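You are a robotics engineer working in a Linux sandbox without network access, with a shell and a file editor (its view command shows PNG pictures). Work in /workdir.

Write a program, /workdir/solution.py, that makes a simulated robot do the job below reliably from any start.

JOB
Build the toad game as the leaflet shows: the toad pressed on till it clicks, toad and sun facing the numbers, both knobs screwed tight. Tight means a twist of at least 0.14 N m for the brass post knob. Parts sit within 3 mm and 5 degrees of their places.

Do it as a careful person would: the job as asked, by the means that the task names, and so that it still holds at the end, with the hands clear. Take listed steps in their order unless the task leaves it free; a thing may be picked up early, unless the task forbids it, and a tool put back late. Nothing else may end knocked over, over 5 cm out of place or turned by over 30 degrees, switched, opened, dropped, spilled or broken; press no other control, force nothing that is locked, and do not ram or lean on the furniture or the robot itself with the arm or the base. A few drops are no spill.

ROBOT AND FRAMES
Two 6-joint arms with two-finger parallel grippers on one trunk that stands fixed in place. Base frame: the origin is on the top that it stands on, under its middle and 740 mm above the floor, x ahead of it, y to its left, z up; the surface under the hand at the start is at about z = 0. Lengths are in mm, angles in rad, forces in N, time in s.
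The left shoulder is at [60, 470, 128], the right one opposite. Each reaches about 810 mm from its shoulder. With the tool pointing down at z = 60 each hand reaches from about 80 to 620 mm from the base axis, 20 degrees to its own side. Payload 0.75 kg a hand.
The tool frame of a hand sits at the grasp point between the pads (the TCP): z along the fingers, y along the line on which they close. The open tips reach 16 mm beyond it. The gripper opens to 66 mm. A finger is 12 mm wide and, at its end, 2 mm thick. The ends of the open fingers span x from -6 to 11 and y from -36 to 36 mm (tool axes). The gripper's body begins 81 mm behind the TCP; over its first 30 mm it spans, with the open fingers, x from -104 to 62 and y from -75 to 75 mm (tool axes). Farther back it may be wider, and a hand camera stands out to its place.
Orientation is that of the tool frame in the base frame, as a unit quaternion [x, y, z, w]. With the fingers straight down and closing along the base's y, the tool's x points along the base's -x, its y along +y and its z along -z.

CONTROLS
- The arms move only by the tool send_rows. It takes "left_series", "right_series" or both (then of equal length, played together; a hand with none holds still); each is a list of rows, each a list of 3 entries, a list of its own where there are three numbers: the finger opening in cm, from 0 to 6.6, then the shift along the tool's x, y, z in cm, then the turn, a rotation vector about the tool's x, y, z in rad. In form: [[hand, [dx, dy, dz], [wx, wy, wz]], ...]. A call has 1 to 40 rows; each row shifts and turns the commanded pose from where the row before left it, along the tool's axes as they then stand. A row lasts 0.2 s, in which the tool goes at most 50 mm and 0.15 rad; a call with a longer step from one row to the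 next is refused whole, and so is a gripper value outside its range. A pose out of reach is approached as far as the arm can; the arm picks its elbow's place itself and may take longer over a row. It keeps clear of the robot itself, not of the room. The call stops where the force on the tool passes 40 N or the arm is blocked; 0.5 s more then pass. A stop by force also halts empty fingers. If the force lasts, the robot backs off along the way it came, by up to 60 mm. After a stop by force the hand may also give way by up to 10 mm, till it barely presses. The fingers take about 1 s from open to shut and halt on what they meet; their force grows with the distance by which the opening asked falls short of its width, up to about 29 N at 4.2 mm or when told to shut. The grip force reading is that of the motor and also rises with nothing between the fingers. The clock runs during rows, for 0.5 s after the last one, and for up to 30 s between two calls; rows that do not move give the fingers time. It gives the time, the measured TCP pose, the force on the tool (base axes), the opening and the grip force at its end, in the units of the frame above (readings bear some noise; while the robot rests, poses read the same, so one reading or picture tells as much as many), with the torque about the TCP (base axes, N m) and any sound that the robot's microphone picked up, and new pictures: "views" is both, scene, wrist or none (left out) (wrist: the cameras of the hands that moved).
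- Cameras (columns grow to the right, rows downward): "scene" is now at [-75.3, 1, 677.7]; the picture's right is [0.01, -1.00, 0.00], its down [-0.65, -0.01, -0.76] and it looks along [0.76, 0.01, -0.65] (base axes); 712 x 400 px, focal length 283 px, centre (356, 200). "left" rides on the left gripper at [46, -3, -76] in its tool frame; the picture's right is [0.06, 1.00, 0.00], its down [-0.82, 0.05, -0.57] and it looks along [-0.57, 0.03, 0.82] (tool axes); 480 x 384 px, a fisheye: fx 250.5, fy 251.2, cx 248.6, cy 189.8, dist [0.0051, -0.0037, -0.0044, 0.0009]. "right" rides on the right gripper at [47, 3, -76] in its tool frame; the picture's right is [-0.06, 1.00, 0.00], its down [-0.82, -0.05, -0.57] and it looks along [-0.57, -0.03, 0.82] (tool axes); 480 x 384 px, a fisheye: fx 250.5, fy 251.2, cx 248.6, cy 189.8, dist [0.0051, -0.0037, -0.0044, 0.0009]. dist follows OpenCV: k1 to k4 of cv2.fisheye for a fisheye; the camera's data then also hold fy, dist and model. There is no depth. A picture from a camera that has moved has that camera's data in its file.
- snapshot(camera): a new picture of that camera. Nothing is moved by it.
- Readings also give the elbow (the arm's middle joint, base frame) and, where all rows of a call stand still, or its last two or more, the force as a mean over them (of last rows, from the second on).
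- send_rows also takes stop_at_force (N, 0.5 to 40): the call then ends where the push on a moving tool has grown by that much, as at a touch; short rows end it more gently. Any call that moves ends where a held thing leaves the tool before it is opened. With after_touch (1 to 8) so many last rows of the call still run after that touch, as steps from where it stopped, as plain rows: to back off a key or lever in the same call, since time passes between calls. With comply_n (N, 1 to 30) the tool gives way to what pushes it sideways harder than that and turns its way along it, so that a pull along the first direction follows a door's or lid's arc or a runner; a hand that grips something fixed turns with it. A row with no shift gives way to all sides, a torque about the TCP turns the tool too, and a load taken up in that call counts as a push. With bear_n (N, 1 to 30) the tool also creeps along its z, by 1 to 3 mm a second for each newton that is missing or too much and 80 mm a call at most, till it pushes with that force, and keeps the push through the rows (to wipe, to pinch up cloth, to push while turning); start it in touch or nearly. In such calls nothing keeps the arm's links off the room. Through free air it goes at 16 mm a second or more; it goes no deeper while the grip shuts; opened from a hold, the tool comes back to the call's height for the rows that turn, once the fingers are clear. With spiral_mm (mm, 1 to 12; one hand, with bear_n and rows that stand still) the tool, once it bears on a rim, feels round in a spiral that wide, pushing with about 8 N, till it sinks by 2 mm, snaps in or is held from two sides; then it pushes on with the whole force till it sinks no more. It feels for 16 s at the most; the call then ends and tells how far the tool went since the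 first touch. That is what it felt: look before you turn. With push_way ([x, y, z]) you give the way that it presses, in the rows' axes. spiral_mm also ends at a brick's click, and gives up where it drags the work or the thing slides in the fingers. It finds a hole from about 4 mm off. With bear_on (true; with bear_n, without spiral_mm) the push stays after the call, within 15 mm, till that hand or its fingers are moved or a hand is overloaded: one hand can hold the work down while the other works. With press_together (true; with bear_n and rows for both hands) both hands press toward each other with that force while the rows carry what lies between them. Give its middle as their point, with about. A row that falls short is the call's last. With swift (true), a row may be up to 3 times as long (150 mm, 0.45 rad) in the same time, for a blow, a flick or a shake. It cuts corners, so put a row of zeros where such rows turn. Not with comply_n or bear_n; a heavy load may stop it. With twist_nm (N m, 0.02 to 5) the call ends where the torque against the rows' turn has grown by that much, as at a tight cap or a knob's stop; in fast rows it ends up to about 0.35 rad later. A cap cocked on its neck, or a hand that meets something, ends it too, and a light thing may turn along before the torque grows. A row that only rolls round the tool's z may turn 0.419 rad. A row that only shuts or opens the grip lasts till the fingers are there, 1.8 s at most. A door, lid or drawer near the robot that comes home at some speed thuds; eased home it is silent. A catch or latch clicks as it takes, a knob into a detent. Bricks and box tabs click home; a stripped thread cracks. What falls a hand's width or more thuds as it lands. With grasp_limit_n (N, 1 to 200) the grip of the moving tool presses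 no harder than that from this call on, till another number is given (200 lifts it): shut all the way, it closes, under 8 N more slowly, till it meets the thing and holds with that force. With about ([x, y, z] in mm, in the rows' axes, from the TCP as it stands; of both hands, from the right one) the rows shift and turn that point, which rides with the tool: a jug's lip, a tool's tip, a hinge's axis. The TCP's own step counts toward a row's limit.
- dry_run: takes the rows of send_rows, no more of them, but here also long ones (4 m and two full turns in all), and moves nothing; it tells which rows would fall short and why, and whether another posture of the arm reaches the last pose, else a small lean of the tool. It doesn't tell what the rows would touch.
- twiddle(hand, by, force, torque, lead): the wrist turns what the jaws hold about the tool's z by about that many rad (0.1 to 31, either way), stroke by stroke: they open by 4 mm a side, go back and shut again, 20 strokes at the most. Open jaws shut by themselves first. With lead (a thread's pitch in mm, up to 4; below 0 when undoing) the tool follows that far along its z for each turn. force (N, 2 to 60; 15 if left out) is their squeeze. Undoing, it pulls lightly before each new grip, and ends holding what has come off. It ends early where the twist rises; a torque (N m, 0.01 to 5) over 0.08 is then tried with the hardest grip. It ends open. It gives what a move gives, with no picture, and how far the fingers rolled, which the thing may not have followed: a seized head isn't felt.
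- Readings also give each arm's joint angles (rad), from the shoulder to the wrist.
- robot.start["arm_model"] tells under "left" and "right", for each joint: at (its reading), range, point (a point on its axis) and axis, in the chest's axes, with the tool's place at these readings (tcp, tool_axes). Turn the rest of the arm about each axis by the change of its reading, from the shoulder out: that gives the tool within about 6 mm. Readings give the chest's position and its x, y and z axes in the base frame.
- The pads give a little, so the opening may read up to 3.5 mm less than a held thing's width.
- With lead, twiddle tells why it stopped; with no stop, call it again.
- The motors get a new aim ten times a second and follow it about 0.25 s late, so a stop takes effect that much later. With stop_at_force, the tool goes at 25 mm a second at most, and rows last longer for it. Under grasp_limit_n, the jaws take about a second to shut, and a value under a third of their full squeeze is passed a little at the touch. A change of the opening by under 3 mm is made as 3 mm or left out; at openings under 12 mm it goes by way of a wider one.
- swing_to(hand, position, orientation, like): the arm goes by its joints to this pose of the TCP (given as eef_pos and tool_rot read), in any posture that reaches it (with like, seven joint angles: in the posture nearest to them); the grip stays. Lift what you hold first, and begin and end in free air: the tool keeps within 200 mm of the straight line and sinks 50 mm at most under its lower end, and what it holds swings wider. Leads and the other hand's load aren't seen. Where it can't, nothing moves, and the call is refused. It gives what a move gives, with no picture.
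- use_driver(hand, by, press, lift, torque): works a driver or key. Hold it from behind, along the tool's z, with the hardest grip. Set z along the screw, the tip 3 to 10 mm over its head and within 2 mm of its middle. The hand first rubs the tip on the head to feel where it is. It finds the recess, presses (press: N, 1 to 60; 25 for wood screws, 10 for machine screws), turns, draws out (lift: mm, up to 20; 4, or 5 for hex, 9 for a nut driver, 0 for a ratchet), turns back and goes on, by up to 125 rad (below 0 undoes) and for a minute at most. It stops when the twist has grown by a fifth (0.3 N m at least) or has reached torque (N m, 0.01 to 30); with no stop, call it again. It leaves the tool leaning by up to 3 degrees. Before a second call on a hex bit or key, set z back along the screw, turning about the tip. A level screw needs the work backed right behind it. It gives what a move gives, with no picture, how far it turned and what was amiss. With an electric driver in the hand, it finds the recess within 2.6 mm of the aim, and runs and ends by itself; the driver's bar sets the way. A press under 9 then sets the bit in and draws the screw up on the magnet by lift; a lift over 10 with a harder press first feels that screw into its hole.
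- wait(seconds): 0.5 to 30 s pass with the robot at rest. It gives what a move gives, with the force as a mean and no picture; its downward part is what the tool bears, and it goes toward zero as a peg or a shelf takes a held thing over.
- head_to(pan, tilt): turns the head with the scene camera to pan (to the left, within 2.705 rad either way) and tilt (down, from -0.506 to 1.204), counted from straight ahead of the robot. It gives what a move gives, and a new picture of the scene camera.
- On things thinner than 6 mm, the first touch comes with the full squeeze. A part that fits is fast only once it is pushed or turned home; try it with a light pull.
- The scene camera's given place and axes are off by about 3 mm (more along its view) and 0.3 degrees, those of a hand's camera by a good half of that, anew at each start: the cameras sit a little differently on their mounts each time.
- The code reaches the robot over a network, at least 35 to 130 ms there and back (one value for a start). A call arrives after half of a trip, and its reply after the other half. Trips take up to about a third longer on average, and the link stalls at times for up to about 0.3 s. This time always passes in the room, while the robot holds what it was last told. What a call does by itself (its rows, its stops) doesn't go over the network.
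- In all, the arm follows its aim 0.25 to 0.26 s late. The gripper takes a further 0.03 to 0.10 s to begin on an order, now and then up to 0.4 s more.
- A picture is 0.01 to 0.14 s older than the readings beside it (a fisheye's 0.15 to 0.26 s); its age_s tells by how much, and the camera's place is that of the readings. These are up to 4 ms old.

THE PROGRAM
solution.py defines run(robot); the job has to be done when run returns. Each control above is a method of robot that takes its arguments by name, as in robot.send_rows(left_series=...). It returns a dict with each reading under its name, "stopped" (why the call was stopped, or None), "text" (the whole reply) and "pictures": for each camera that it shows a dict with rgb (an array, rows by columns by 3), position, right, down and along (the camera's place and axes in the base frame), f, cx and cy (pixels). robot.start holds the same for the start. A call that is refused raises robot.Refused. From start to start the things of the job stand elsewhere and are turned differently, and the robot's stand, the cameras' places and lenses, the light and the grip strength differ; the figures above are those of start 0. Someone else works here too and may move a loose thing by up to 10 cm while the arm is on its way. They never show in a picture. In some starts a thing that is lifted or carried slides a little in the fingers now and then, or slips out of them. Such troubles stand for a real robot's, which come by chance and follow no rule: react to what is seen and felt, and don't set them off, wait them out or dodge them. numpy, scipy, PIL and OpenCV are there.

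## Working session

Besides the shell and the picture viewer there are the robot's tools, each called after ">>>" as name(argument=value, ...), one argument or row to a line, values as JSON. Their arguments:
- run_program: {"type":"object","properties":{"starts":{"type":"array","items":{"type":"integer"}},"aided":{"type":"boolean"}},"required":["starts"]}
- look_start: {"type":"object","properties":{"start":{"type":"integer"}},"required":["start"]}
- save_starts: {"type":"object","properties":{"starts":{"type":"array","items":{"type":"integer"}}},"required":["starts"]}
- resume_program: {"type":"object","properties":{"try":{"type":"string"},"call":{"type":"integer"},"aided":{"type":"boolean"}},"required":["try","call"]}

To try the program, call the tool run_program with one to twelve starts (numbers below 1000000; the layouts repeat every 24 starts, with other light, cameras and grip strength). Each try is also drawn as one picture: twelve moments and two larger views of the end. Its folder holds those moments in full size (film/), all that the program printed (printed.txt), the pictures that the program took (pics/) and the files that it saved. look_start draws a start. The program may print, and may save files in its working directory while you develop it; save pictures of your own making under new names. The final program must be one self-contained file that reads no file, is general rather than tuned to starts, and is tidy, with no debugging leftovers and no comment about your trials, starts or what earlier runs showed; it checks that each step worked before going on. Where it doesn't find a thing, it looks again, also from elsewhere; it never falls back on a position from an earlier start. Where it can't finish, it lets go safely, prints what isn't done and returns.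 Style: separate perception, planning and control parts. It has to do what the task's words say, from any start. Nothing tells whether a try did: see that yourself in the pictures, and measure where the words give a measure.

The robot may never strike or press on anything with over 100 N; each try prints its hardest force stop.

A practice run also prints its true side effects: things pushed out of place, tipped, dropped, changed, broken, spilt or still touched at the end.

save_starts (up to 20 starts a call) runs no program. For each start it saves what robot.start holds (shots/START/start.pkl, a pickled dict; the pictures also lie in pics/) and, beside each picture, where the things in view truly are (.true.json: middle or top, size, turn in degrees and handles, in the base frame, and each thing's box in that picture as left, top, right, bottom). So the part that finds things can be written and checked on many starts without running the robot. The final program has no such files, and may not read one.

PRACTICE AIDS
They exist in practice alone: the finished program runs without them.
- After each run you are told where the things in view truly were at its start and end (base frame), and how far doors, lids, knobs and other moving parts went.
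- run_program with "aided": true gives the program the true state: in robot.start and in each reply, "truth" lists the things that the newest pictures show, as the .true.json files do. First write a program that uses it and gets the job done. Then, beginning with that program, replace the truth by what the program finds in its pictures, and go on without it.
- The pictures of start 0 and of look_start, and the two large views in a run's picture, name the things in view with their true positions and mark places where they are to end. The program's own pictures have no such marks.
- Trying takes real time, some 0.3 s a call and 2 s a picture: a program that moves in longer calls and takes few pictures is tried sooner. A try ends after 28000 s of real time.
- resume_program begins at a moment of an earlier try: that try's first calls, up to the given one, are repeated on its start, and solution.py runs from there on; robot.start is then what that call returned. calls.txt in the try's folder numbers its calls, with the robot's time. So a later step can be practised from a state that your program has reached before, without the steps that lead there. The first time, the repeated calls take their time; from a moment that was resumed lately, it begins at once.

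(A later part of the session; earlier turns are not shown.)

```bash
cd /workdir; cat src/h_station.py
```

```text
# =============================================================================
# CONTROL: the arms and cameras
# =============================================================================
class Arm:
    """One arm: its readings, what is believed of its true pose, and what it holds.

    The true pose follows from the read joint angles, their constant errors, and a drift that holds
    near the posture in which it was last seen. Postures are true joint angles.
    """
    SAG = 1e-3 * np.array([0, 19, 8, 0, 1, 0])
    FRICTION = 1e-3 * np.array([3.0, 13, 9, 4.2, 4.5, 3.5])
    DRIFT_MM, DRIFT_DEG, DRIFT_REACH, DRIFT_SHARED = 2.0, 0.5, 350.0, 45.0

    def __init__(self, side, start):
        self.side = side
        self.linkage = Linkage(np.add(start["chest position"], start["arm_model"][side]["point"][1]))
        self.errors = [Link(np.eye(4)) for _ in JOINT_AXES]
        self.picture, self.commanded, self.adrift = Picture(start["pictures"][side]), self.reported(start), True
        self.nominal_mount = inv(self.commanded) @ self.picture.reported
        self.mount, self.drift = Link(self.nominal_mount), Link(np.eye(4))
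        self.lags = np.array([self.SAG + self.FRICTION, self.SAG - self.FRICTION])
        self.read, self.drift_origin, self.anchor = np.zeros(6), np.zeros(6), (np.zeros(6), np.eye(4))
        self.asked, self.load, self._blinds = OPEN, None, {}
        self.note(start)

    def reported(self, reply):
        return pose(Rotation.from_quat(reply[self.side + "_tool_rot"]).as_matrix(), reply[self.side + "_eef_pos"])

    def note(self, reply):
        self.opening, self.force = reply[self.side + "_grip_width"], np.array(reply[self.side + "_force"])
        self.twist = -self.reported(reply)[:3, 2] @ reply[self.side + "_ft_torque"]
        self.note_pose(self.reported(reply))

    def note_pose(self, T):
        read = self.linkage.joints(T, limited=False)
        if joint_distance(read, self.read) < 0.15:
            return
        drift, self.read = self.drift_at(read + self.offsets), read
        if joint_distance(self.posture, self.drift_origin) > self.DRIFT_SHARED:
            self.drift, self.drift_origin = Link(drift), self.posture
        joints = [Link(length @ turn(axis, angle)) for length, axis, angle in zip(self.linkage.lengths, JOINT_AXES, self.linkage.signs * read)]
        self.chain = [*itertools.chain(*zip(joints, self.errors)), Link(shift(z=HAND)), self.drift]

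    @property
    def offsets(self):
        return self.linkage.signs * [rotvec(link.T) @ axis for link, axis in zip(self.errors, JOINT_AXES)]

    @property
    def posture(self):
        return self.read + self.offsets

    @property
    def T(self):
        return chain_pose(self.chain)

    def _kept(self, posture):
        return math.exp(-(joint_distance(posture, self.anchor[0]) / self.DRIFT_REACH) ** 2)

    def drift_at(self, posture):
        if self.drift.covariance.any():
            self.anchor = (self.posture, self.drift.T)
        return blend(np.eye(4), self.anchor[1], self._kept(posture))

    @property
    def free(self):
        doubt = math.sqrt(1 - 0.85 * self._kept(self.posture) ** 2) if not self.drift.covariance.any() else 1.0
        return {self.drift: (self.DRIFT_MM * doubt, self.DRIFT_DEG * doubt)}

    def posture_for(self, T):
        """The posture that brings the tool truly to a pose."""
        rough = self.linkage.joints(T, limited=False)
        return self.linkage.joints(T @ inv(self.drift_at(rough)), limited=False)

    def figure(self, without=()):
        opening = max(self.opening, self.asked)
        if self.load is None or self.load in without:
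            return Figure(self.linkage, opening)
        return Figure(self.linkage, opening, self.load.shape, self.load.in_hand)

    def items(self):
        hand = hand_shape(2 * round(self.opening / 2))
        return [Item(UPPER_ARM_SHAPE, self.chain[:4]), Item(FOREARM_SHAPE, self.chain[:6]), Item(hand, self.chain)]

    def blind(self):
        """Where the fingers stand in the picture of the hand's camera."""
        key = round(self.opening)
        if key not in self._blinds:
            fingers = Item(Shape(finger_solids(key), 8.0), [])
            depth = View(self.picture, [self.mount]).depth_map([fingers], step=2)
            self._blinds[key] = cv2.dilate(np.isfinite(depth).astype(np.uint8), np.ones((9, 9), np.uint8))
        return self._blinds[key]

    def commands(self, postures):
        """The poses to command so that the joints, which lag by their friction, pass through these postures."""
        lag = self.read - self.linkage.joints(self.commanded, limited=False)
        rest, self.ways, course = self.read, np.zeros(6), []
        for goal in postures - self.offsets:
            moving = np.abs(goal - rest) * JOINT_WEIGHT > 0.15
            self.ways = np.where(moving, np.sign(goal - rest), self.ways)
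            lag = np.where(moving, np.where(goal > rest, self.lags[1], self.lags[0]), lag)
            rest = np.where(moving, goal, rest)
            course.append(rest - lag)
        return self.linkage.tool(np.array(course))

    def learn(self, goal):
        """Corrects the joints' lags by how far a free move has missed its goal."""
        miss = np.clip(self.posture - goal, -0.012, 0.012)
        self.lags += 0.5 * miss * np.array([self.ways < 0, self.ways > 0])


def eased(effort):
    """The shares of a move that are done after each row, for a move that would take so many rows at full pace."""
    count = max(1, math.floor(effort))
    while True:
        k = np.arange(count)
        speeds = np.minimum(1, np.minimum(k + 1, count - k) / 3)
        if speeds.sum() >= effort:
            return np.cumsum(speeds) / speeds.sum()
        count += 1


class Station:
    """The robot: it plays motions and takes views."""
    MM_PER_RAD, CALM_S = 290.0, 0.5

    def __init__(self, robot, scene):
        self.robot, self.scene = robot, scene
        self.arms = [Arm(side, robot.start) for side in ("left", "right")]
        self.head, self.whites, self.swaying, self.sounds = Link(np.eye(4)), {}, False, ""

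    def order(self, control, **arguments):
        """Calls a control of the robot and notes its readings."""
        try:
            reply = getattr(self.robot, control)(**arguments)
        except self.robot.Refused as refusal:
            raise Trouble(f"the robot refused {control}: {refusal}") from None
        self.swaying = True
        self.sounds += "".join(line for line in reply["text"].splitlines() if line.startswith("heard"))
        for arm in self.arms:
            arm.note(reply)
        return reply

    def check_loads(self):
        """Notices when the fingers have lost what they held."""
        for arm in self.arms:
            thing = arm.load
            if thing is not None and thing.held and thing.carrier.arm is arm and arm.opening < 0.4 * thing.carrier.width:
                self.scene.forget(thing)
                arm.load = None
                raise Trouble(f"the {thing.kind} slipped out of the {arm.side} hand")

    def look(self, arm=None):
        """A view through a hand's camera, or through the scene camera."""
        camera = "scene" if arm is None else arm.side
        if self.swaying or any(other.load for other in self.arms):
            self.order("wait", seconds=self.CALM_S)
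            self.swaying = False
            self.check_loads()
        picture = Picture(self.robot.snapshot(camera=camera)["pictures"][camera])
        if arm is not None:
            arm.note_pose(picture.reported @ inv(arm.nominal_mount))
        items = [thing.as_now() for thing in self.scene.things]
        items += [item for other in self.arms if other is not arm for item in other.items()]
        if arm is None:
            view = View(picture, [Link(picture.reported), Link(self.head.T)], items)
            view.free = {view.chain[1]: (1.0, 0.1)}
        else:
            view = View(picture, arm.chain + [arm.mount], items, arm.blind(), arm.free)
        picture.white = self.whites.get(camera, picture.white)
        self.scene.balance(view)
        self.whites[camera] = picture.white
        return view

    def play(self, courses, **options):
        """Commands the arms through poses, one a row if they are near enough; returns why they stopped short, if they did."""
        def steps(arm, poses):
            return np.round([step_between(A, B) for A, B in zip([arm.commanded, *poses], poses)], 9)

        def rows_needed(step):
            return int(max(norm(step[:3]) / 49, norm(step[3:]) / (0.147 if step[:5].any() else 0.415))) + 1

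        counts = np.max([[rows_needed(step) for step in steps(arm, course)] for arm, course in courses.items()], axis=0)
        series = {arm: steps(arm, [blend(A, B, (k + 1) / count) for A, B, count in zip([arm.commanded, *course], course, counts)
                                   for k in range(count)]) for arm, course in courses.items()}
        for first in range(0, counts.sum(), 40):
            rows = {arm.side + "_series": [[arm.asked / 10, (step[:3] / 10).tolist(), step[3:].tolist()] for step in rows[first:first + 40]]
                    for arm, rows in series.items()}
            reply = self.order("send_rows", **rows, **options)
            if reply["stopped"]:
                break
        for arm, course in courses.items():
            arm.commanded, arm.adrift = (arm.reported(reply), True) if reply["stopped"] else (course[-1], arm.adrift)
        self.check_loads()
        return reply["stopped"]

    def roll(self, arm, angle, pace, **options):
        """Turns a hand about its own axis, at a pace in rad a row; returns why it stopped short, if it did."""
        angles = np.linspace(0, angle, math.ceil(abs(angle) / pace) + 1)[1:]
        return self.play({arm: arm.commanded @ turn(EZ, angles)}, **options)

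    def recentre(self, arm):
        """Makes the commanded pose known again; the hand has to be in free air."""
        goal = arm.read - arm.SAG
        T = arm.linkage.tool(goal)
        arm.adrift = False
        self.order("swing_to", hand=arm.side, position=T[:3, 3].tolist(), like=np.insert(goal, 2, 0).tolist(),
                   orientation=Rotation.from_matrix(T[:3, :3]).as_quat().tolist())
        arm.commanded = T

    def follow(self, paths, pace=32.0, free=True, **options):
        """Moves the arms along closely spaced postures, at a pace in mm a row; returns why they stopped short."""
        efforts = []
        for arm, path in paths.items():
            tools = arm.linkage.tool(path)
            angles = Rotation.from_matrix((inv(tools[:-1]) @ tools[1:])[:, :3, :3]).magnitude()
            efforts += [np.linalg.norm(np.diff(tools[:, :3, 3], axis=0), axis=1), angles * self.MM_PER_RAD]
        marks = np.r_[0, np.cumsum(np.max(efforts, axis=0) + 1e-6)] / pace
        times = eased(marks[-1]) * marks[-1]
        courses = {arm: arm.commands(np.array([np.interp(times, marks, joint) for joint in path.T]).T) for arm, path in paths.items()}
        stopped = self.play(courses, **options)
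        for arm, path in paths.items() if free and not stopped else ():
            arm.learn(path[-1])
        return stopped

    def line(self, arm, T):
        """Postures along which the tool goes straight from where it is to a pose."""
        distance, angle = gap_between(arm.T, T)
        start, goal = arm.linkage.tool(arm.posture), arm.linkage.tool(arm.posture_for(T))
        shares = np.linspace(0, 1, 2 + int(max(distance, angle * self.MM_PER_RAD) / 5))
        return arm.linkage.joints(np.array([blend(start, goal, share) for share in shares]), limited=False)

    def settle(self, arm, T, point=PAD, tolerance=0.5, tries=4):
        """Brings the tool straight to a pose, and corrects till a point of it is there; returns by how much it misses."""
        for attempt in range(tries + 1):
            miss = max(norm(apply(arm.T, point) - apply(T, point)), 60 * gap_between(arm.T, T)[1])
            if miss < tolerance or attempt == tries:
                return miss
            if self.follow({arm: self.line(arm, T)}, pace=16.0):
                raise Trouble(f"the {arm.side} hand met something")

    def relax(self, arm):
        """Takes the strain off a hand that presses on something, without moving it."""
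        if arm.adrift:
            self.recentre(arm)
        else:
            self.play({arm: [arm.linkage.tool(arm.read - arm.SAG)]})

    def bear(self, arm, force, rows=10, **options):
        """Pushes straight down with a force."""
        self.play({arm: [arm.commanded] * rows}, bear_n=force, push_way=(-arm.T[2, :3]).tolist(), **options)
        arm.adrift = True

    def set_fingers(self, arms, opening):
        for arm in arms:
            arm.asked = opening
        self.play({arm: [arm.commanded] for arm in arms})
```

```bash
cd /workdir; cat src/i_job.py; cat tools/hook.py
```

```text
# =============================================================================
# CONTROL: skills
# =============================================================================
class Skills:
    """Moves that join planning, motion and looking."""
    HEAD_TILT = 0.93

    def __init__(self, robot):
        self.scene = Scene()
        self.station = Station(robot, self.scene)
        self.arms = self.station.arms
        self.planner = Planner(self.scene, self.arms)

    def travel(self, arm, goal, make_room=True):
        """Takes an arm to a posture by a free path; the other arm is parked if it is in the way."""
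        if arm.adrift:
            self.station.recentre(arm)
        path = self.planner.path(arm, goal)
        if path is None and make_room:
            self.park(self.planner.other(arm))
            path = self.planner.path(arm, goal)
        if path is None:
            raise Trouble(f"the {arm.side} arm finds no free path")
        if self.station.follow({arm: np.vstack([joint_line(a, b) for a, b in zip(path, path[1:])])}):
            raise Trouble(f"the {arm.side} arm was stopped on its way")

    def park(self, arm):
        rest = shift(300, arm.linkage.shoulder[1], 240) @ turn(EY, math.pi)
        self.travel(arm, arm.linkage.joints(rest), make_room=False)

    def open_wide(self, arm):
        """Takes the fingers of an empty hand out of its camera's way."""
        if arm.load is None and arm.asked < OPEN and self.planner.obstacles(arm).clearance(Figure(arm.linkage, OPEN), arm.posture)[0] > 4:
            self.station.set_fingers([arm], OPEN)

    def calibrate(self, overview):
        """Finds the errors of the joint readings and of the cameras' places from views of the large things."""
        views, cabinet = [overview], self.scene.one("cabinet")
        loose = {thing.link: FLAT for thing in self.scene.all(*FURNITURE)}
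        loose[overview.chain[1]] = (4.0, 0.4)
        for arm, tray in zip(self.arms, self.scene.all("board tray") + self.scene.all("deck")):
            loose.update({link: (1e-3, 3 * axis + 1e-4) for link, axis in zip(arm.errors, JOINT_AXES)})
            loose[arm.mount] = (1.8, 0.2)
            visited = []
            for landmark in (cabinet, cabinet, cabinet, tray, tray):
                visited.append(self.planner.viewpoint(arm, [landmark], (250, 300), 48, unlike=visited, tries=12))
                self.travel(arm, visited[-1])
                view = self.station.look(arm)
                view.free = {arm.drift: (arm.DRIFT_MM, arm.DRIFT_DEG)}
                arm.drift.set(np.eye(4))
                if self.scene.orient(view, landmark, arm.drift, 9 if len(visited) < 4 else 5) > 0.6:
                    views.append(view)
                    if landmark is cabinet:
                        self.scene.locate(cabinet, views[1:], combos(cabinet.T, turns(EZ, 180)), SETTLED, keep=2)
                    self.scene.refine(views, COARSE_FIT[2:], loose)
        self.station.head.set(overview.chain[1].T)
        return views

    def seek(self, things, area, views=()):
        """Looks over an area, from more and more places, till the small things are found; returns those that are not."""
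        views, missing = list(views), list(things)
        self.scene.things = [thing for thing in self.scene.things if thing not in things]
        unseen = self.scene.spots(*area, 20)
        for attempt in range(5):
            for view in views:
                view.items = [item for item in view.items if item not in missing]
                unseen = unseen[~view.shows_well(unseen)]
            for thing in list(missing) if attempt else ():
                if self.scene.search(thing, views, self.scene.spots(*area, 5)):
                    self.scene.things.append(thing)
                    missing.remove(thing)
                for view in views if thing in missing else ():
                    view.items = [item for item in view.items if item is not thing]
            if not missing or attempt == 4:
                return missing
            unseen = unseen if len(unseen) > 5 else self.scene.spots(*area, 20)
            arm = self.arms[int(unseen[:, 1].mean() < 0)]
            self.open_wide(arm)
            self.travel(arm, self.planner.outlook(arm, unseen))
            views.append(self.station.look(arm))
            self.scene.refine(views[-1:], COARSE_FIT)

    def survey(self):
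        self.station.turn_head(0.0, self.HEAD_TILT)
        view = self.station.look()
        self.scene.find_large_things(view)
        views = self.calibrate(view)
        for kinds in (("toad", "wheel", "knob", "knob"), ("bridge", "bridge")):
            area = HAUNTS[kinds[0]]
            near = [view for view in views if view.shows_well(self.scene.spots(*area, 20)).mean() > 0.2]
            self.seek([Thing(kind) for kind in kinds], area, near)

    def find_cabinet(self):
        """Finds the cabinet and the trays again near where they are thought to be."""
        view, cabinet = self.station.look(), self.scene.one("cabinet")
        edges, _ = self.scene.locate(cabinet, [view], combos(cabinet.T, grid_poses((-30, 30), (-30, 30), 6), turns(EZ, 3, -15, 15)))
        if edges < 0.6:
            edges, _ = self.scene.locate(cabinet, [view], combos(cabinet.T, grid_poses((-130, 130), (-130, 130), 8), turns(EZ, 4, -70, 70)))
        if edges < 0.5:
            raise Trouble("the cabinet was lost from sight")
        self.scene.refine([view], COARSE_FIT, {tray.link: FLAT for tray in self.scene.all(*FURNITURE)})

    def drag(self, track, grips):
        """Slides the cabinet along a track by two of its posts."""
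        station, cabinet = self.station, self.scene.one("cabinet")
        hands = list(zip(self.arms, grips))
        station.set_fingers(self.arms, POST_OPENING)
        for arm, grip in hands:
            self.travel(arm, arm.posture_for(moved(cabinet.T @ grip, POST_RISE * EZ)))
        views = [station.look(arm) for arm in self.arms]
        self.scene.refine(views, COARSE_FIT)
        if self.scene.evidence(views, cabinet)[0] < 0.55:
            return
        for rise in (POST_RISE / 2 + 8, 0):
            if station.follow({arm: np.linspace(arm.posture, arm.posture_for(moved(cabinet.T @ grip, rise * EZ)), 8) for arm, grip in hands}, 12):
                raise Trouble("a hand met the cabinet")
        station.set_fingers(self.arms, 0)
        if all(17 < arm.opening < 30 for arm in self.arms):
            holds = [inv(track[0]) @ arm.linkage.tool(arm.posture) for arm in self.arms]
            station.follow({arm: arm.linkage.joints(track @ hold, limited=False) for arm, hold in zip(self.arms, holds)}, 16, free=False)
            ends = [arm.linkage.tool(arm.posture) @ inv(hold) for arm, hold in zip(self.arms, holds)]
            middle = blend(*ends, 0.5)
            cabinet.put(flat(*middle[:2, 3], yaw_of(middle)))
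        station.set_fingers(self.arms, POST_OPENING)
        station.follow({arm: np.linspace(arm.posture, arm.posture_for(moved(arm.T, POST_RISE * EZ)), 8) for arm in self.arms}, 16)

    def place_cabinet(self, goal):
        """Slides the cabinet to where the arms can reach all its places."""
        for _ in range(7):
            distance, angle = gap_between(self.scene.one("cabinet").T, goal)
            if distance < 9 and angle < 4 * DEG:
                return
            options = [(track, *self.planner.post_grips(track)) for track in self.planner.cabinet_tracks(goal)]
            track, count, grips = min(options, key=lambda option: len(option[0]) - option[1] + 1000 * (option[1] < 2))
            if count < 2:
                raise Trouble("no two posts of the cabinet are within reach")
            self.drag(track[:count], grips)
            self.find_cabinet()
        raise Trouble("the cabinet did not come to its place")

    def glide_to(self, arm, T, pace=16.0):
        if self.station.follow({arm: self.station.line(arm, T)}, pace):
            raise Trouble(f"the {arm.side} hand met something")

    def check_sight(self, thing, views):
        """Fits a thing, and what is round it, to new views; it must show about where it is thought to be."""
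        self.scene.refine(views, COARSE_FIT)
        if thing.held and self.scene.evidence(views, thing)[0] < 0.75:
            self.scene.find_in_hand(thing, views)
            self.scene.refine(views)
        edges, colours = self.scene.evidence(views, thing)
        return edges > 0.5 and edges + 0.5 * colours > 0.72

    def take(self, thing, hold):
        """Closes a hand on a thing, looking at it twice on the way in."""
        arm, grasp, station, views = hold.arm, hold.grasp, self.station, []
        station.set_fingers([arm], grasp.gape)
        self.travel(arm, arm.posture_for(thing.T @ grasp.pose @ shift(z=-BACK_OFF)))
        for back in (22, 0):
            views.append(station.look(arm))
            if not self.check_sight(thing, views):
                raise Trouble(f"the {thing.kind} is not where it was")
            station.settle(arm, thing.T @ grasp.pose @ shift(z=-back), tolerance=1.5 if back else 0.8, tries=1 if back else 3)
        station.set_fingers([arm], 0)
        if not 0.7 * grasp.width - 1.2 < arm.opening < grasp.width + 7:
            raise Trouble(f"the {thing.kind} was not gripped")
        aside = (arm.T @ shift(y=apply(inv(arm.T) @ thing.T @ grasp.pose, PAD)[1]))[:3, 3] - arm.T[:3, 3]
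        thing.put(moved(thing.T, -aside))
        thing.pass_to(Grip(arm), FAST)
        arm.load = thing

    def let_go(self, arm, spot=None):
        """Opens a hand and draws it back; its load stays on a spot, or with the other hand."""
        thing, arm.load = arm.load, None
        if spot is not None:
            thing.pass_to(spot.base, LEANING)
        self.station.relax(arm)
        self.station.set_fingers([arm], min(arm.opening + 14, OPEN))
        self.glide_to(arm, arm.T @ shift(z=-BACK_OFF))

    def lift(self, arm):
        """Raises a hand straight up, till what it holds is clear of everything."""
        self.glide_to(arm, moved(arm.T, self.planner.rise(arm) * EZ))
        self.check_sight(arm.load, [self.station.look(arm)])

    def observe(self, thing, target, later=(), count=2):
        """Views of a held thing through its own hand's camera, and through the other's from so many sides."""
        arm = thing.carrier.arm
        watcher, views = self.planner.other(arm), [self.station.look(arm)]
        self.check_sight(thing, views)
        self.open_wide(watcher)
        for _ in range(count):
            posture = self.planner.watch_post(watcher, thing, target, later, sum(edge_information(view, thing) for view in views))
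            if posture is not None:
                self.travel(watcher, posture, make_room=False)
                views.append(self.station.look(watcher))
                self.scene.refine(views, COARSE_FIT)
        if not self.check_sight(thing, views):
            raise Trouble(f"the {thing.kind} has shifted in the hand")
        return views

    def watch(self, thing, earlier=()):
        """Looks through both hands' cameras, and fits what shows to these and to earlier views."""
        views = [self.station.look(arm) for arm in self.arms]
        self.scene.refine([*earlier, *views], COARSE_FIT[1:])
        return views

    def rest(self, thing, ground):
        """Sets a held thing down."""
        arm = thing.carrier.arm
        self.travel(arm, arm.posture_for(ground.tool(thing, LIFT)))
        self.scene.refine([self.station.look(arm)], COARSE_FIT)
        self.station.settle(arm, ground.tool(thing, 8), tolerance=1.5, tries=2)
        self.lower(thing, ground.tool(thing, -2.5))
        self.let_go(arm, ground)
        thing.put(flat(*thing.T[:2, 3], yaw_of(thing.T), ground.T[2, 3]))
        self.scene.set_down(thing)

    def hand_over(self, thing, T, taker):
        giver = thing.carrier.arm
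        self.travel(giver, giver.posture_for(T @ inv(thing.in_hand)))
        self.take(thing, taker)
        self.let_go(giver)

    def lower(self, thing, T, pace=4.0):
        """Lets a held thing down slowly, to where it may touch."""
        arm = thing.carrier.arm
        thing.carrier.renew()
        if self.station.follow({arm: self.station.line(arm, T)}, pace, free=False):
            raise Trouble(f"the {thing.kind} was stopped on its way down")

    def aim(self, thing, spot, height, views, aside):
        """Brings a held thing to a height over its place, as the cameras see it; returns the views so far."""
        for _ in range(3):
            self.station.settle(thing.carrier.arm, spot.tool(thing, height, aside), tolerance=0.6, tries=3)
            views = views + self.watch(thing, views)
            if np.abs(spot.misses(thing)[:, :2] - aside[:2]).max() < 0.9:
                break
        return views

    def pass_lip(self, thing, spot, lip, views):
        """Lowers a held thing past a height at which it may catch; where it does, it is raised and aimed anew."""
        arm = thing.carrier.arm
        for aside in np.vstack([np.zeros((2, 3)), np.c_[ring(0.9, 6), np.zeros(6)][[0, 3, 1, 4, 2, 5]]]):
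            views = self.aim(thing, spot, lip + 3, views, aside)
            self.lower(thing, spot.tool(thing, lip - 7, aside))
            views = self.watch(thing)
            if spot.misses(thing)[:, 2].max() < lip - 3.5:
                return views
            self.glide_to(arm, spot.tool(thing, lip + 6), pace=8.0)
        raise Trouble(f"the {thing.kind} does not go in")

    def press_toad(self, arm, toad):
        """Presses on the toad's back with the fingertips."""
        tool = arm.T @ shift(z=BACK_OFF)
        tool = moved(tool, apply(toad.T, (0, 0, 50)) - apply(tool, (PAD[0], 0, 15)))
        self.glide_to(arm, tool @ shift(z=-10))
        self.station.set_fingers([arm], 24)
        self.scene.refine([self.station.look(arm)], COARSE_FIT)
        tool = moved(tool, apply(toad.T, (0, 0, 44)) - apply(tool, (PAD[0], 0, 15)))
        self.station.settle(arm, tool, tolerance=1.0)
        self.station.bear(arm, 30)
        self.station.relax(arm)
        self.glide_to(arm, moved(arm.T, 30 * EZ))

    def insert(self, thing, spot, lips):
        """Brings a held thing into its place and lets go of it."""
        arm = thing.carrier.arm
        self.travel(arm, arm.posture_for(spot.tool(thing, lips[0] + 15)))
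        views = self.observe(thing, apply(spot.T, (0, 0, lips[0] + 5)), [arm.posture_for(spot.tool(thing, 0))])
        for lip in lips:
            views = self.pass_lip(thing, spot, lip, views)
        self.lower(thing, spot.tool(thing, -2.5), pace=6.0)
        self.let_go(arm, spot)
        self.watch(thing)

    def mount(self, thing, step, place):
        """Brings a thing to its place, by whatever legs that takes."""
        base = self.scene.one(step.base)
        for _ in range(12):
            route = Router(self.planner, thing, base.T @ place, step.lips[0]).route()
            spot = Spot(base if route.way == "fit" else self.scene.ground(route.target[None, :3, 3])[1][0], route.target)
            if not thing.held:
                self.take(thing, route.hold)
                self.lift(route.hold.arm)
            elif route.way == "rest":
                self.rest(thing, spot)
            elif route.way == "hand over":
                self.hand_over(thing, route.target, route.taker)
            else:
                self.insert(thing, spot, step.lips)
                return
        raise Trouble(f"the {thing.kind} did not come to its place")


def run(robot):
    Skills(robot).survey()
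# ---- development hooks
import pickle,time,sys,io,os,glob,json,traceback
np.set_printoptions(suppress=True,precision=2,linewidth=200)
G=globals(); DEV=dict(robot=None,calls=0,t=0.0,t0=time.time(),n=0,truth={},log=None)
def log(*a):
    if DEV['log'] is None: DEV['log']=open('log.txt','a') if DEV['robot'] is not None else sys.stdout
    print('[%d %.0f %.0f]'%(DEV['calls'],DEV['t'],time.time()-DEV['t0']),*a,file=DEV['log'],flush=True)
class Pk(pickle.Pickler):
    def persistent_id(s,o):
        if isinstance(o,type) and G.get(o.__name__) is o and o.__module__==Scene.__module__: return ('g',o.__name__)
        if isinstance(o,Shape):
            for k,v in SHAPES.items():
                if v is o: return ('s',k)
            if o is UPPER_ARM_SHAPE: return ('g','UPPER_ARM_SHAPE')
            if o is FOREARM_SHAPE: return ('g','FOREARM_SHAPE')
            if len(o.solids)==9: return ('h',int(round(2*np.abs(o.solids[0].corners[:,1]).min())))
        if isinstance(o,Proxy): return ('r',)
class Upk(pickle.Unpickler):
    def persistent_load(s,p):
        return G[p[1]] if p[0]=='g' else SHAPES[p[1]] if p[0]=='s' else hand_shape(p[1]) if p[0]=='h' else DEV['robot']
def _pic_get(s): d=dict(s.__dict__); d['_maps']={}; d.pop('tone'); return d
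def _pic_set(s,d): s.__dict__.update(d); s.tone=cv2.GaussianBlur(np.sqrt(s.rgb.astype(np.float32)/255+0.02),(0,0),0.6)
Picture.__getstate__=_pic_get; Picture.__setstate__=_pic_set
def _view_get(s): d=dict(s.__dict__); d['blind']=(np.packbits(s.blind>0),s.blind.shape); return d
def _view_set(s,d): s.__dict__.update(d); s.blind=np.unpackbits(d['blind'][0])[:np.prod(d['blind'][1])].reshape(d['blind'][1])
View.__getstate__=_view_get; View.__setstate__=_view_set
def _arm_get(s): d=dict(s.__dict__); d['_blinds']={}; return d
Arm.__getstate__=_arm_get
def dump(name,o):
    with open(name+'.pkl','wb') as f: Pk(f).dump(o)
def load(name):
    with open(name if name.endswith('.pkl') else name+'.pkl','rb') as f: return Upk(f).load()
KN={'toad game cabinet':'cabinet','cream sun board':'sun board','red side board':'side board','pale divider':'divider','green deck':'deck','yellow paddle wheel':'wheel','chrome bridge':'bridge','brass toad':'toad','brass post knob':'knob','toad game leaflet':'leaflet'}
class Proxy:
    def __init__(s,r): s._r=r; s.start=r.start; s.Refused=r.Refused; DEV['robot']=s; s.last=r.start
    def __getattr__(s,name):
        f=getattr(s._r,name)
        def call(**k):
            DEV['calls']+=1
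            r=f(**k); s.last=r
            if 't' in r: DEV['t']=r['t']
            if r.get('truth'): DEV['truth']=r['truth']
            if r.get('stopped') or name in('twiddle',) or any(w in r.get('text','').lower() for w in('heard',)): log('REPLY',name,r.get('stopped'),'|',[l for l in r['text'].split('\n') if not l.startswith(('left_','right_','chest','head','t:'))])
            return r
        return call
def draw(view,s=2,gamma=0.75,roi=None,items=None,col=(0,255,255),blind=False):
    im=(255*(view.picture.rgb[:,:,::-1]/255.)**gamma).astype(np.uint8)
    if blind: im[view.blind>0,2]+=40
    im=cv2.resize(im,None,fx=s,fy=s,interpolation=cv2.INTER_CUBIC)
    for it in items if items is not None else [i for i in view.items if isinstance(i,Thing)]:
        idx,_=view.edges(it); u=np.round((view.pixels(apply(it.T,it.shape.point[idx]))+0.5)*s-0.5).astype(int)
        u=u[(u[:,0]>=0)&(u[:,1]>=0)&(u[:,0]<im.shape[1]-1)&(u[:,1]<im.shape[0]-1)]
        for dx in range(1+(s>3)):
            for dy in range(1+(s>3)): im[u[:,1]+dy,u[:,0]+dx]=col
    if roi is not None:
        x,y,w,h=[int(v) for v in roi]; o=np.zeros((h*s,w*s,3),np.uint8); x=max(x,0);y=max(y,0); c=im[y*s:(y+h)*s,x*s:(x+w)*s]; o[:c.shape[0],:c.shape[1]]=c; im=o
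    return im
def montage(ims,cols,f='/workdir/view/a.png',labels=None):
    h=max(i.shape[0] for i in ims); w=max(i.shape[1] for i in ims); rows=(len(ims)+cols-1)//cols
    M=np.zeros((rows*h,cols*w,3),np.uint8)
    for k,i in enumerate(ims):
        M[k//cols*h:k//cols*h+i.shape[0],k%cols*w:k%cols*w+i.shape[1]]=i
        if labels: cv2.putText(M,str(labels[k]),(k%cols*w+4,k//cols*h+14),cv2.FONT_HERSHEY_SIMPLEX,0.5,(0,255,0),1)
    cv2.imwrite(f,M)
def P(T): return '(%.1f %.1f %.1f | %.1f %.1f %.1f)'%(*T[:3,3],*Rotation.from_matrix(T[:3,:3]).as_euler('xyz',degrees=True))
def S(step): return '(%.2f %.2f %.2f | %.2f %.2f %.2f)'%(*step[:3],*(step[3:]/DEG))
def wrap_method(cls,name,after=None,before=None):
    f=cls.__dict__[name]; static=isinstance(f,staticmethod); f=f.__func__ if static else f
    def g(*a,**k):
        if before: before(*a,**k)
        r=f(*a,**k)
        if after: after(r,*a,**k)
        return r
    setattr(cls,name,staticmethod(g) if static else g)
def true_of(thing):
    c=[t for t in DEV['truth'].get('things',[]) if KN.get(t['name'],'tray') in thing.kind] if isinstance(DEV['truth'],dict) else [t for t in DEV['truth'] if KN.get(t['name'],'tray') in thing.kind]
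    return min(c,key=lambda t:norm(np.subtract(t['centre'],thing.middle))) if c else None
def resume(robot,path):
    robot=Proxy(robot); J=load('/workdir/runs/'+path); DEV['calls']=int(path.split('/c')[-1]); DEV['t']=robot.start['t']
    for a in J.arms:
        if not hasattr(a,'drift_origin'): a.drift_origin=a.posture
    J.station.__dict__.setdefault('sounds',''); DEV['J']=J
    return J
def mark(J): dump('c%d'%DEV['calls'],J); log('CHECKPOINT')
PICS=[]
def shot(v,label='',thing=None,size=None):
    im=draw(v,2,items=[i for i in v.items if isinstance(i,Thing) and i.kind!='leaflet']); cv2.putText(im,'%d %s'%(DEV['calls'],label),(4,16),0,0.55,(0,255,0),1); cv2.imwrite('v%03d.png'%DEV['calls'],im)
DEPTH={'divider':48,'deck':48,'toad':12,'wheel':10,'bridge':9,'sun board':40,'side board':40,'knob':12.5}

def MS(spot,th):
    d=spot.misses(th); return 'x %.1f..%.1f y %.1f..%.1f z %.1f..%.1f'%tuple(np.c_[d.min(0),d.max(0)].ravel())
def G2(g): return 'pad%s lean%.0f w%.0f'%(np.round(apply(g.pose,PAD)).astype(int),math.degrees(math.acos(np.clip(-g.pose[2,2],-1,1))),g.width)
CUR={}
def verbose():
    wrap_method(Router,'route',lambda r,s:log('ROUTE',s.thing.kind,r.hold.arm.side,r.way,'%.1f'%r.cost,G2(r.hold.grasp),P(r.target),r.taker and G2(r.taker.grasp)))
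    wrap_method(Skills,'insert',before=lambda s,th,spot,lips:CUR.update(spot=spot),after=lambda r,s,th,spot,lips:log('INSERTED',th.kind,MS(spot,th)))
    wrap_method(Skills,'watch',before=lambda s,th,*a:CUR.update(pre=MS(CUR['spot'],th)),after=lambda r,s,th,*a:log('watch',CUR['pre'],'|',MS(CUR['spot'],th),np.round(s.scene.evidence(r,th),2)))
    wrap_method(Skills,'observe',lambda r,s,th,*a,**k:log('observed',len(r),MS(CUR['spot'],th),S(step_between(shift(*PAD),th.carrier.link.T))))
    wrap_method(Skills,'lower',lambda r,s,th,T,*a,**k:log('lowered',S(step_between(T,th.carrier.arm.T)),th.carrier.arm.force))
    wrap_method(Skills,'check_sight',lambda r,s,th,views:log('sight',th.kind,r,np.round(s.scene.evidence(views,th),2),P(th.T)))
    wrap_method(Scene,'find_in_hand',before=lambda s,th,v:CUR.update(ih=th.in_hand),after=lambda r,s,th,v:log('in hand',S(step_between(CUR['ih'],th.in_hand))))
    wrap_method(Station,'set_fingers',lambda r,s,arms,o:log('fingers',o,[a.opening for a in arms]) if o==0 else 0)
    def keep(r,s,*a): VIEWS.append((DEV['calls'],r)); flush(3)
    wrap_method(Station,'look',keep)
VIEWS=[]
def flush(n=0):
    while len(VIEWS)>n:
        c,v=VIEWS.pop(0); dump('v%03d'%c,v); cv2.imwrite('v%03d.png'%c,LAST.pop(id(v)) if id(v) in LAST else v.picture.rgb[:,:,::-1])
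LAST={}
def _rf(r,s,views,*a,**k):
    for c,v in VIEWS:
        if any(v is w for w in views):
            im=draw(v,2,items=[i for i in v.items if isinstance(i,Thing) and i.kind!='leaflet']); cv2.putText(im,str(c),(4,16),0,0.55,(0,255,0),1); LAST[id(v)]=im
wrap_method(Scene,'refine',_rf)
def guarded(f):
    def run(robot):
        try: f(robot)
        except Exception: log(traceback.format_exc()[-600:]); mark(DEV['J'])
        finally: flush()
    return run
def pin_all(sc):
    for st in STEPS[:7]:
        for t in sc.all(st.kind):
            if t.carrier is not None and getattr(t.carrier,'kind','')==st.base:
                b=sc.one(st.base); t.pin(Spot(b,b.T@min(st.places,key=lambda p:norm(p[:3,3]-t.link.T[:3,3]))))
```

View /workdir/view/a.png

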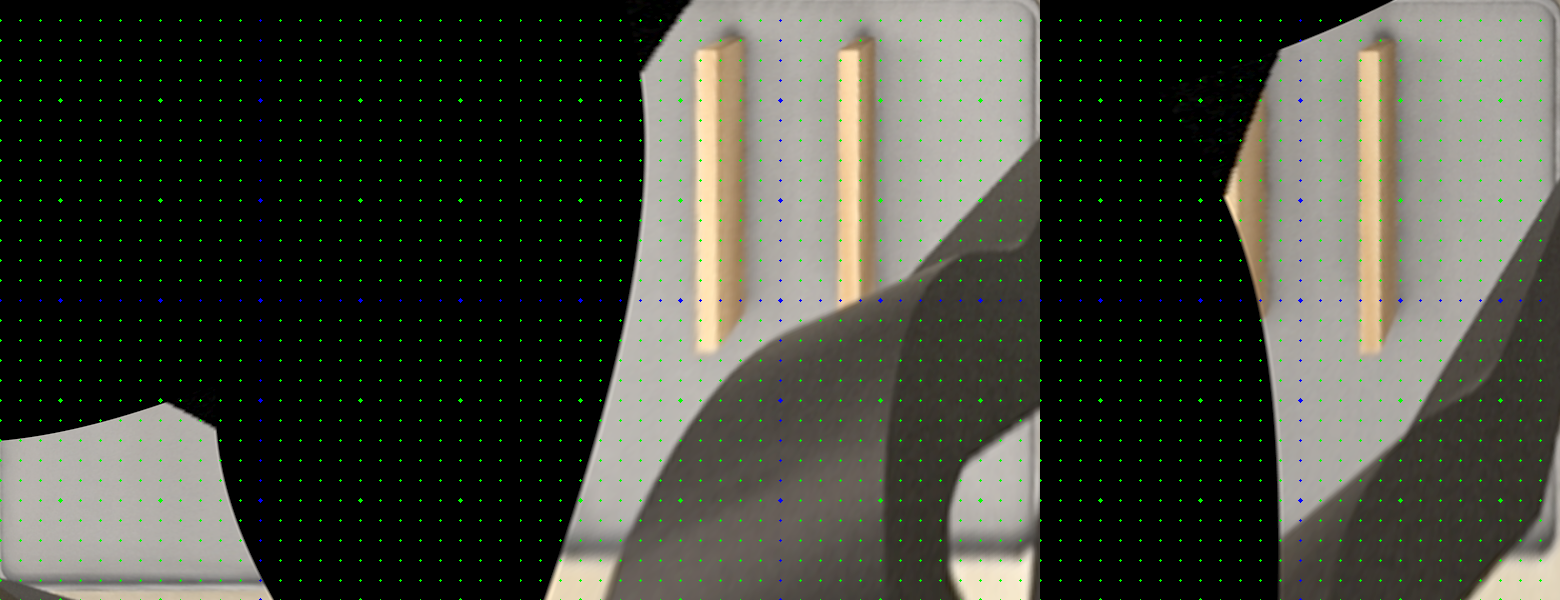

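```bash
cd /workdir; ls tools; cat tools/x_knob.py; cat tools/mv.py; cat tools/t16.py; cat tools/t18.py; cat tools/build.py tools/ed.py
```

```text
__pycache__
build.py
crop.py
dev.py
ed.py
hook.py
kin.py
m1.py
m2.py
m3.py
m4.py
m5.py
m6.py
m7.py
m8.py
mm.py
mont.py
mv.py
old_geometry.py
old_vision.py
plot.py
t1.py
t10.py
t11.py
t12.py
t13.py
t14.py
t15.py
t16.py
t17.py
t18.py
t19.py
t2.py
t20.py
t21.py
t22.py
t23.py
t24.py
t25.py
t3.py
t4.py
t5.py
t6.py
t7.py
t8.py
t9.py
tab.py
x_drag.py
x_err.py
x_fit.py
x_fric.py
x_knob.py
x_model.py
x_survey.py
verbose()
def TR(): 
    t=DEV['truth']; t=t.get('things',[]) if isinstance(t,dict) else t
    log('truth',[(x['centre'],x['yaw'],x['tilt'],x['foot_top_z']) for x in t if 'knob' in x['name'] and x['centre'][2]>50 or 'cabinet' in x['name']])
@guarded
def run(robot):
    J=resume(robot,'031_start0/c869'); sc=J.scene; st=J.station; L,R=J.arms
    k=[t for t in sc.all('knob') if t.carrier][0]; cab=sc.one('cabinet'); spot=CUR['spot']=Spot(cab,cab.T@STEPS[7].places[1])
    def show(tag): r=DEV['robot'].last; log(tag,P(inv(spot.T)@R.T),'lag',np.round(1000*(R.read-R.linkage.joints(R.commanded,limited=False))),R.opening,'%.2f'%getattr(R,'twist',0),r.get('right_force'))
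    pin_all(sc); J.park(L); k.put(spot.T@shift(z=4)); k.looseness=((0.15,0.15,1.5),0.02)
    for n in range(8):
        back,on=J.planner.roll_room(R,k,38); log('room',back,on)
        st.roll(R,-back,0.41); sc.refine([st.look(R)],COARSE_FIT); show('seen'); log(MS(spot,k)); TR()
        tool=k.T@turn(EZ,yaw_of(inv(k.T)@R.T@turn(EY,math.pi)))@shift(z=20.5)@turn(EY,math.pi)
        st.settle(R,tool,tolerance=1.2,tries=2); show('settled')
        st.set_fingers([R],0); st.relax(R); show('shut')
        if n>=3: mark(J)
        stop=st.roll(R,J.planner.roll_room(R,k,38)[1],0.15,twist_nm=0.12); show('rolled')
        if stop:
            st.note(st.robot.wait(seconds=0.5)); show('wait'); st.recentre(R); show('recentred'); st.look(R); TR(); mark(J)
            for i in range(25):
                st.roll(R,0.03 if i<15 else 0.06,0.03); show('step')
                if i%5==4: st.look(R); TR()
            break
        st.set_fingers([R],38); show('open')
    st.set_fingers([R],38); sc.refine([st.look(R)],COARSE_FIT); log(MS(spot,k)); TR()
import glob
for _f in sorted(glob.glob('/workdir/src/*.py'))+['/workdir/tools/hook.py']: exec(compile(open(_f).read(),_f,'exec'))
def tool_of(st,h): return pose(Rotation.from_quat(st[h+'_tool_rot']).as_matrix(),st[h+'_eef_pos'])
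def onplane(pic,T,px,axis,val):
    r=pic.rays(px)@T[:3,:3].T; t=(val-T[axis,3])/r[...,axis]; return T[:3,3]+t[...,None]*r
def gridded(pic,s=2,roi=None,gamma=0.5,step=20):
    x0,y0,w,h=roi or (0,0,pic.width,pic.height)
    im=(255*(pic.rgb[y0:y0+h,x0:x0+w,::-1]/255.)**gamma).astype(np.uint8); im=cv2.resize(im,None,fx=s,fy=s,interpolation=cv2.INTER_CUBIC)
    for x in range(-(-x0//step)*step,x0+w,step):
        cv2.putText(im,str(x),(int((x-x0+.5)*s)-10,10),0,0.33,(0,255,255),1)
        for y in range(-(-y0//step)*step,y0+h,step): cv2.circle(im,(int((x-x0+.5)*s),int((y-y0+.5)*s)),1,(0,0,255),-1)
    for y in range(-(-y0//step)*step,y0+h,step): cv2.putText(im,str(y),(0,int((y-y0+.5)*s)+4),0,0.33,(0,255,255),1)
    return im
def rectify(v,T,a,b,axes='xz',at=0.0,s=4,gamma=.7,step=10):
    A,B=np.meshgrid(np.arange(a[0],a[1],1/s),np.arange(b[1],b[0],-1/s)); Q=np.full(A.shape+(3,),float(at)); Q[...,'xyz'.index(axes[0])]=A; Q[...,'xyz'.index(axes[1])]=B
    im=cv2.remap(v.picture.rgb[:,:,::-1].copy(),v.pixels(apply(T,Q)).astype(np.float32),None,cv2.INTER_CUBIC); im=(255*(im/255.)**gamma).astype(np.uint8)
    for x in range(int(np.ceil(a[0]/step))*step,a[1],step):
        for y in range(int(np.ceil(b[0]/step))*step,b[1],step): cv2.circle(im,(int((x-a[0])*s),int((b[1]-y)*s)),2 if x%(5*step)==0 and y%(5*step)==0 else 1,(255,0,0) if x==0 or y==0 else (0,255,0),-1)
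    return im
def zoom(v,thing,size=110,s=3,gamma=.75,lines=True,items=None):
    u=v.pixels(thing.middle if hasattr(thing,'middle') else thing)
    return draw(v,s,gamma,(u[0]-size/2,u[1]-size/2,size,size),(items or [thing]) if lines else [])
def truth_poses(things):
    out=[]
    for t in things:
        k=KN.get(t['name']) or ('board tray' if t['centre'][1]>0 else 'deck tray'); sh=SHAPES[k]; c=t['centre']
        T=flat(c[0],c[1],t['yaw']*DEG,t['foot_top_z'][0])@shift(-sh.centre[0],-sh.centre[1])
        out.append((k,T,t['tilt']))
    return out
def layout(s):
    th={}
    for n in (s%24,s%24+24):
      for f in glob.glob(f'/workdir/shots/{n}/pics/000_*.true.json'):
        for t in json.load(open(f))['things']:
            if not any(k[0]==t['name'] and norm(np.subtract(k[1],t['centre']))<4 for k in th): th[(t['name'],tuple(t['centre']))]=t
    out=truth_poses(th.values()); ks=[o[0] for o in out]; get=lambda k:[o[1] for o in out if o[0]==k][0]
    if 'board tray' not in ks: out.append(('board tray',get('sun board')@shift(0,-122,-5),0))
    if 'deck tray' not in ks: out.append(('deck tray',get('deck')@shift(0,-50,-23),0))
    if 'leaflet' not in ks: out.append(('leaflet',flat(200,0,90*DEG),0))
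    return out
class Fake:
    Refused=Exception
    def __init__(s,n): s.start=pickle.load(open(f'/workdir/shots/{n}/start.pkl','rb'))
    def snapshot(s,camera): return s.start
def bundle(pairs,free,build,Pm,names,spreads,sd=2.0):
    from scipy.spatial import cKDTree
    col={l:6*k for k,l in enumerate(free)}; n=6*len(free); N=n+len(names); P0=dict(Pm)
    stiff=np.concatenate([np.r_[np.broadcast_to(mm,3),np.broadcast_to(dg,3)*DEG] for mm,dg in free.values()])**-2.0
    for sp in spreads:
        sh=build(Pm); Dp=[]
        for k in names:
            Q=dict(Pm); Q[k]+=0.01; s2=build(Q); d,j=cKDTree(s2.point).query(sh.point); dd=(s2.point[j]-sh.point)/0.01; dd[d>0.05]=0; Dp.append(dd)
        Dp=np.array(Dp); H=np.diag(np.r_[stiff,np.full(len(names),sd**-2)]); g=np.r_[stiff*np.concatenate([step_between(l.T,l.home) for l in free]),[(P0[k]-Pm[k])/sd**2 for k in names]]; ee=[]
        for v,it,tag in pairs:
            if tag: it.shape=sh
        for v,it,tag in pairs:
            m=EdgeMatch(v,it)
            if not len(m.points): continue
            m.seek(math.ceil(2.5*sp)); miss,share,local=m.residuals(sp); cam=v.T
            pull=np.einsum('ni,nij->nj',m.normal,v.picture.slopes(local))@cam[:3,:3].T
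            Jm=np.zeros((len(miss),N)); link_slopes(it.chain,1,apply(cam,local),pull,col,Jm); link_slopes(v.chain,-1,apply(cam,local),pull,col,Jm)
            if tag: Jm[:,n:]=np.einsum('knj,nj->nk',Dp[:,m.index],pull@it.T[:3,:3]); ee.append(support([m]))
            W=Jm.T*(share*m.extent/(10*sp**2)); H+=W@Jm; g+=W@miss
        C=np.linalg.inv(H); st=C@g
        for l,k in col.items(): l.T=l.T@step_pose(st[k:k+6])
        for k,d in zip(names,st[n:]): Pm[k]+=float(d)
    sh=build(Pm)
    for v,it,tag in pairs:
        if tag: it.shape=sh
    print('support %.2f'%np.mean(ee),' '.join('%s=%.2f(%.2f)'%(k,Pm[k],s) for k,s in zip(names,np.sqrt(np.diag(C)[n:]))))
exec(open('/workdir/tools/mv.py').read())
def world(s):
    J=Skills(Fake(s))
    for k,T,tilt in layout(s):
        J.scene.things.append(Thing(k,T))
    for t in J.scene.things:
        if t.kind not in FURNITURE+('leaflet',):
            o=[u for u in J.scene.all('board tray','deck tray') if np.all(np.abs(apply(inv(u.T),t.middle)[:2])<(127,147))]
            if o: t.pass_to(o[0],SETTLED)
    return J
if __name__=='__main__':
  for s in range(24):
    t0=time.time(); J=world(s); cab=J.scene.one('cabinet'); y=np.mean([t.T[1,3] for t in J.scene.all('board tray','deck tray')]); G_=flat(430,y,90*DEG); out=[]
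    while J.planner.crowding(G_[None])[0]>12 and G_[0,3]<470: G_[0,3]+=5
    for i in range(5):
        d,a=gap_between(cab.T,G_)
        if d<9 and a<4*DEG: break
        track,count,grips=min([(tr,*J.planner.post_grips(tr)) for tr in J.planner.cabinet_tracks(G_)],key=lambda o:len(o[0])-o[1]+1000*(o[1]<2))
        out.append('%d/%d c%.0f'%(count,len(track),J.planner.crowding(track).max()))
        if count<2: break
        cab.put(track[count-1])
    print(s,P(G_),out,round(time.time()-t0,1))
exec(open("/workdir/tools/t17.py").read().rsplit("if __name__",1)[0])
o=Router.route
def route(s):
    try: return o(s)
    except Trouble:
        st,_=s.holds(s.thing.T,LIFT); su,_=s.holds(s.thing.T,LIFT,False); en,_=s.holds(s.goal,s.depth+15); en+=[awkwardness(s.thing.kind,g) for g in s.grasps]; R=s.rests()
        print(s.thing.kind,P(s.thing.T),'starts',np.isfinite(st).sum(1),np.isfinite(su).sum(1),'ends',np.isfinite(en).sum(1),'rests',len(R))
        for T in R[:40:1 if s.thing.kind=='knob' else 4]:
            if T[2,3]>30: c=s.holds(T,LIFT)[0]; u=s.holds(T,LIFT,False)[0]; print('   ',P(T),np.isfinite(c).sum(1),np.isfinite(u).sum(1),np.min(st+c),np.min(c+en))
        raise
Router.route=route
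for s in map(int,sys.argv[1:]):
    J=world(s); cab=J.scene.one('cabinet'); y=np.mean([t.T[1,3] for t in J.scene.all('board tray','deck tray')]); cab.put(flat(430,y,90*DEG))
    print(s,round(y),dry(J,False))
import sys,glob
src='\n\n'.join(open(f).read().strip('\n')+'\n' for f in sorted(glob.glob('/workdir/src/*.py')))
if len(sys.argv)>1:
    src+='\n\n'+open('/workdir/tools/hook.py').read()+'\n\n'+open('/workdir/tools/%s.py'%sys.argv[1]).read()
open('/workdir/solution.py','w').write(src); compile(src,'solution.py','exec'); print(src.count('\n'),'lines')
def sub(p,a,b,n=1):
    p='/workdir/src/'+p if '/' not in p else p
    s=open(p).read(); assert s.count(a)>=1,(p,a); open(p,'w').write(s.replace(a,b) if n==0 else s.replace(a,b,n))
def between(p,a,b,new):
    p='/workdir/src/'+p if '/' not in p else p
    s=open(p).read(); i=s.index(a); j=s.index(b,i) if b else len(s); open(p,'w').write(s[:i]+new+s[j:])
```

```bash
cd /workdir; cat tools/t17.py; cat tools/x_fit.py; cat tools/x_drag.py; cat tools/mm.py; ls runs | tail -30; df -h /workdir | tail -1; nproc; free -g
```

```text
exec(open('/workdir/tools/t16.py').read().split("if __name__")[0])
DEPTH={'divider':48,'deck':48,'toad':12,'wheel':10,'bridge':9,'sun board':40,'side board':40,'knob':12.5}
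def G2(g): 
    return 'pad%s lean%.0f w%.0f'%(np.round(apply(g.pose,PAD)).astype(int),math.degrees(math.acos(np.clip(-g.pose[2,2],-1,1))),g.width)
def dry(J,verbose=True):
    cab=J.scene.one('cabinet'); done=[]; out=[]
    for kind,places in STEPS:
        for pl in places:
            goal=cab.T@pl; c=[t for t in J.scene.all(kind) if t not in done]
            if not c: out.append(kind+':missing'); continue
            th=c[0]; done.append(th); legs=[]
            for k in range(6):
                t0=time.time()
                try: r=Router(J.planner,th,goal,DEPTH[kind]).route()
                except Trouble as e: legs.append('FAIL'); break
                legs.append('%s %s %.1f'%(r.hold.arm.side[0],r.way,r.cost))
                if verbose: print('  ',kind,legs[-1],G2(r.hold.grasp),P(r.target),r.taker and G2(r.taker.grasp),'%.1fs'%(time.time()-t0))
                if r.way=='fit': break
                if r.way=='rest': th.carrier=None; th.put(r.target)
                else:
                    th.carrier=Grip(r.taker.arm); th.carrier.width=r.taker.grasp.width; th.link.set(inv(th.carrier.link.T)@inv(r.taker.grasp.pose))
            th.carrier=cab; th.put(goal); out.append(kind[:4]+':'+'/'.join(legs))
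    return out
if __name__=='__main__':
  for k in DEPTH: print(k,len(grasps_of(k)),end='; ')
  for s in map(int,sys.argv[1:]):
    J=world(s); cab=J.scene.one('cabinet'); y=np.mean([t.T[1,3] for t in J.scene.all('board tray','deck tray')]); cab.put(flat(430,y,90*DEG))
    print(s,round(y),dry(J,len(sys.argv)<4))
verbose()
wrap_method(Scene,'search',lambda r,s,th,*a,**k:log('search',th.kind,r,P(th.T)))
@guarded
def run(robot):
    J=resume(robot,'024_start0/c447'); sc=J.scene; st=J.station
    B=[t for t in sc.all('bridge') if t.carrier.kind!='deck']; log(J.seek(B,HAUNTS['bridge']))
    J.mount(B[0],STEPS[4],STEPS[4].places[0])
    mark(J); J.mount(sc.one('sun board'),STEPS[5],STEPS[5].places[0]); mark(J)
    for t,pl in zip(sc.all('side board'),STEPS[6].places[::-1]): J.mount(t,STEPS[6],pl); mark(J)
wrap_method(Scene,'locate',lambda r,s,th,*a,**k:log('locate',th.kind,np.round(r,2),P(th.T)))
wrap_method(Planner,'post_grips',lambda r,s,tr:log('grips',len(tr),r[0],r[1] and [P(g) for g in r[1]],'crowd',s.crowding(tr).max()))
wrap_method(Station,'set_fingers',lambda r,s,arms,o:log('fingers',o,[(a.opening,a.force) for a in arms]))
wrap_method(Station,'follow',lambda r,s,paths,*a,**k:[log('follow',arm.side,r,S(step_between(arm.linkage.tool(p[-1]),arm.linkage.tool(arm.posture))),arm.force) for arm,p in paths.items() if len(paths)>1])
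def run(robot):
    robot=Proxy(robot); J=Skills(robot); J.survey(); dump('c%d'%DEV['calls'],J)
    for t in J.scene.things: log(t.kind,P(t.T),t.carrier and t.carrier.kind)
    y=np.mean([t.T[1,3] for t in J.scene.all('board tray','deck tray')]); G_=flat(430,y,90*DEG)
    while J.planner.crowding(G_[None])[0]>12 and G_[0,3]<470: G_[0,3]+=5
    log('goal',P(G_)); J.place_cabinet(G_); log('done',P(J.scene.one('cabinet').T)); dump('c%d'%DEV['calls'],J)
import sys,cv2,numpy as np
d=sys.argv[1]; cols=int(sys.argv[2]); sc=float(sys.argv[3]); ims=[cv2.resize(cv2.imread('/workdir/runs/%s/v%s.png'%(d,n)),None,fx=sc,fy=sc,interpolation=cv2.INTER_AREA) for n in sys.argv[4:]]
h=max(i.shape[0] for i in ims); w=max(i.shape[1] for i in ims); M=np.zeros((-(-len(ims)//cols)*h,cols*w,3),np.uint8)
for k,i in enumerate(ims): M[k//cols*h:k//cols*h+i.shape[0],k%cols*w:k%cols*w+i.shape[1]]=i
cv2.imwrite('/workdir/view/a.png',M)
009_start22
009_start3
010_start0
010_start4
011_start11
011_start5
012_start11
012_start5
013_start0
013_start3
014_start0
015_start0
016_start0
017_start0
018_start0
019_start0
020_start0
021_start0
022_start0
023_start0
024_start0
025_start0
026_start0
027_start0
028_start0
029_start0
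030_start0
031_start0
032_start0
033_start0
/dev/vda        252G  2.7G   79G   4% /
2
               total        used        free      shared  buff/cache   available
Mem:               3           0           3           0           0           3
Swap:              0           0           0
```

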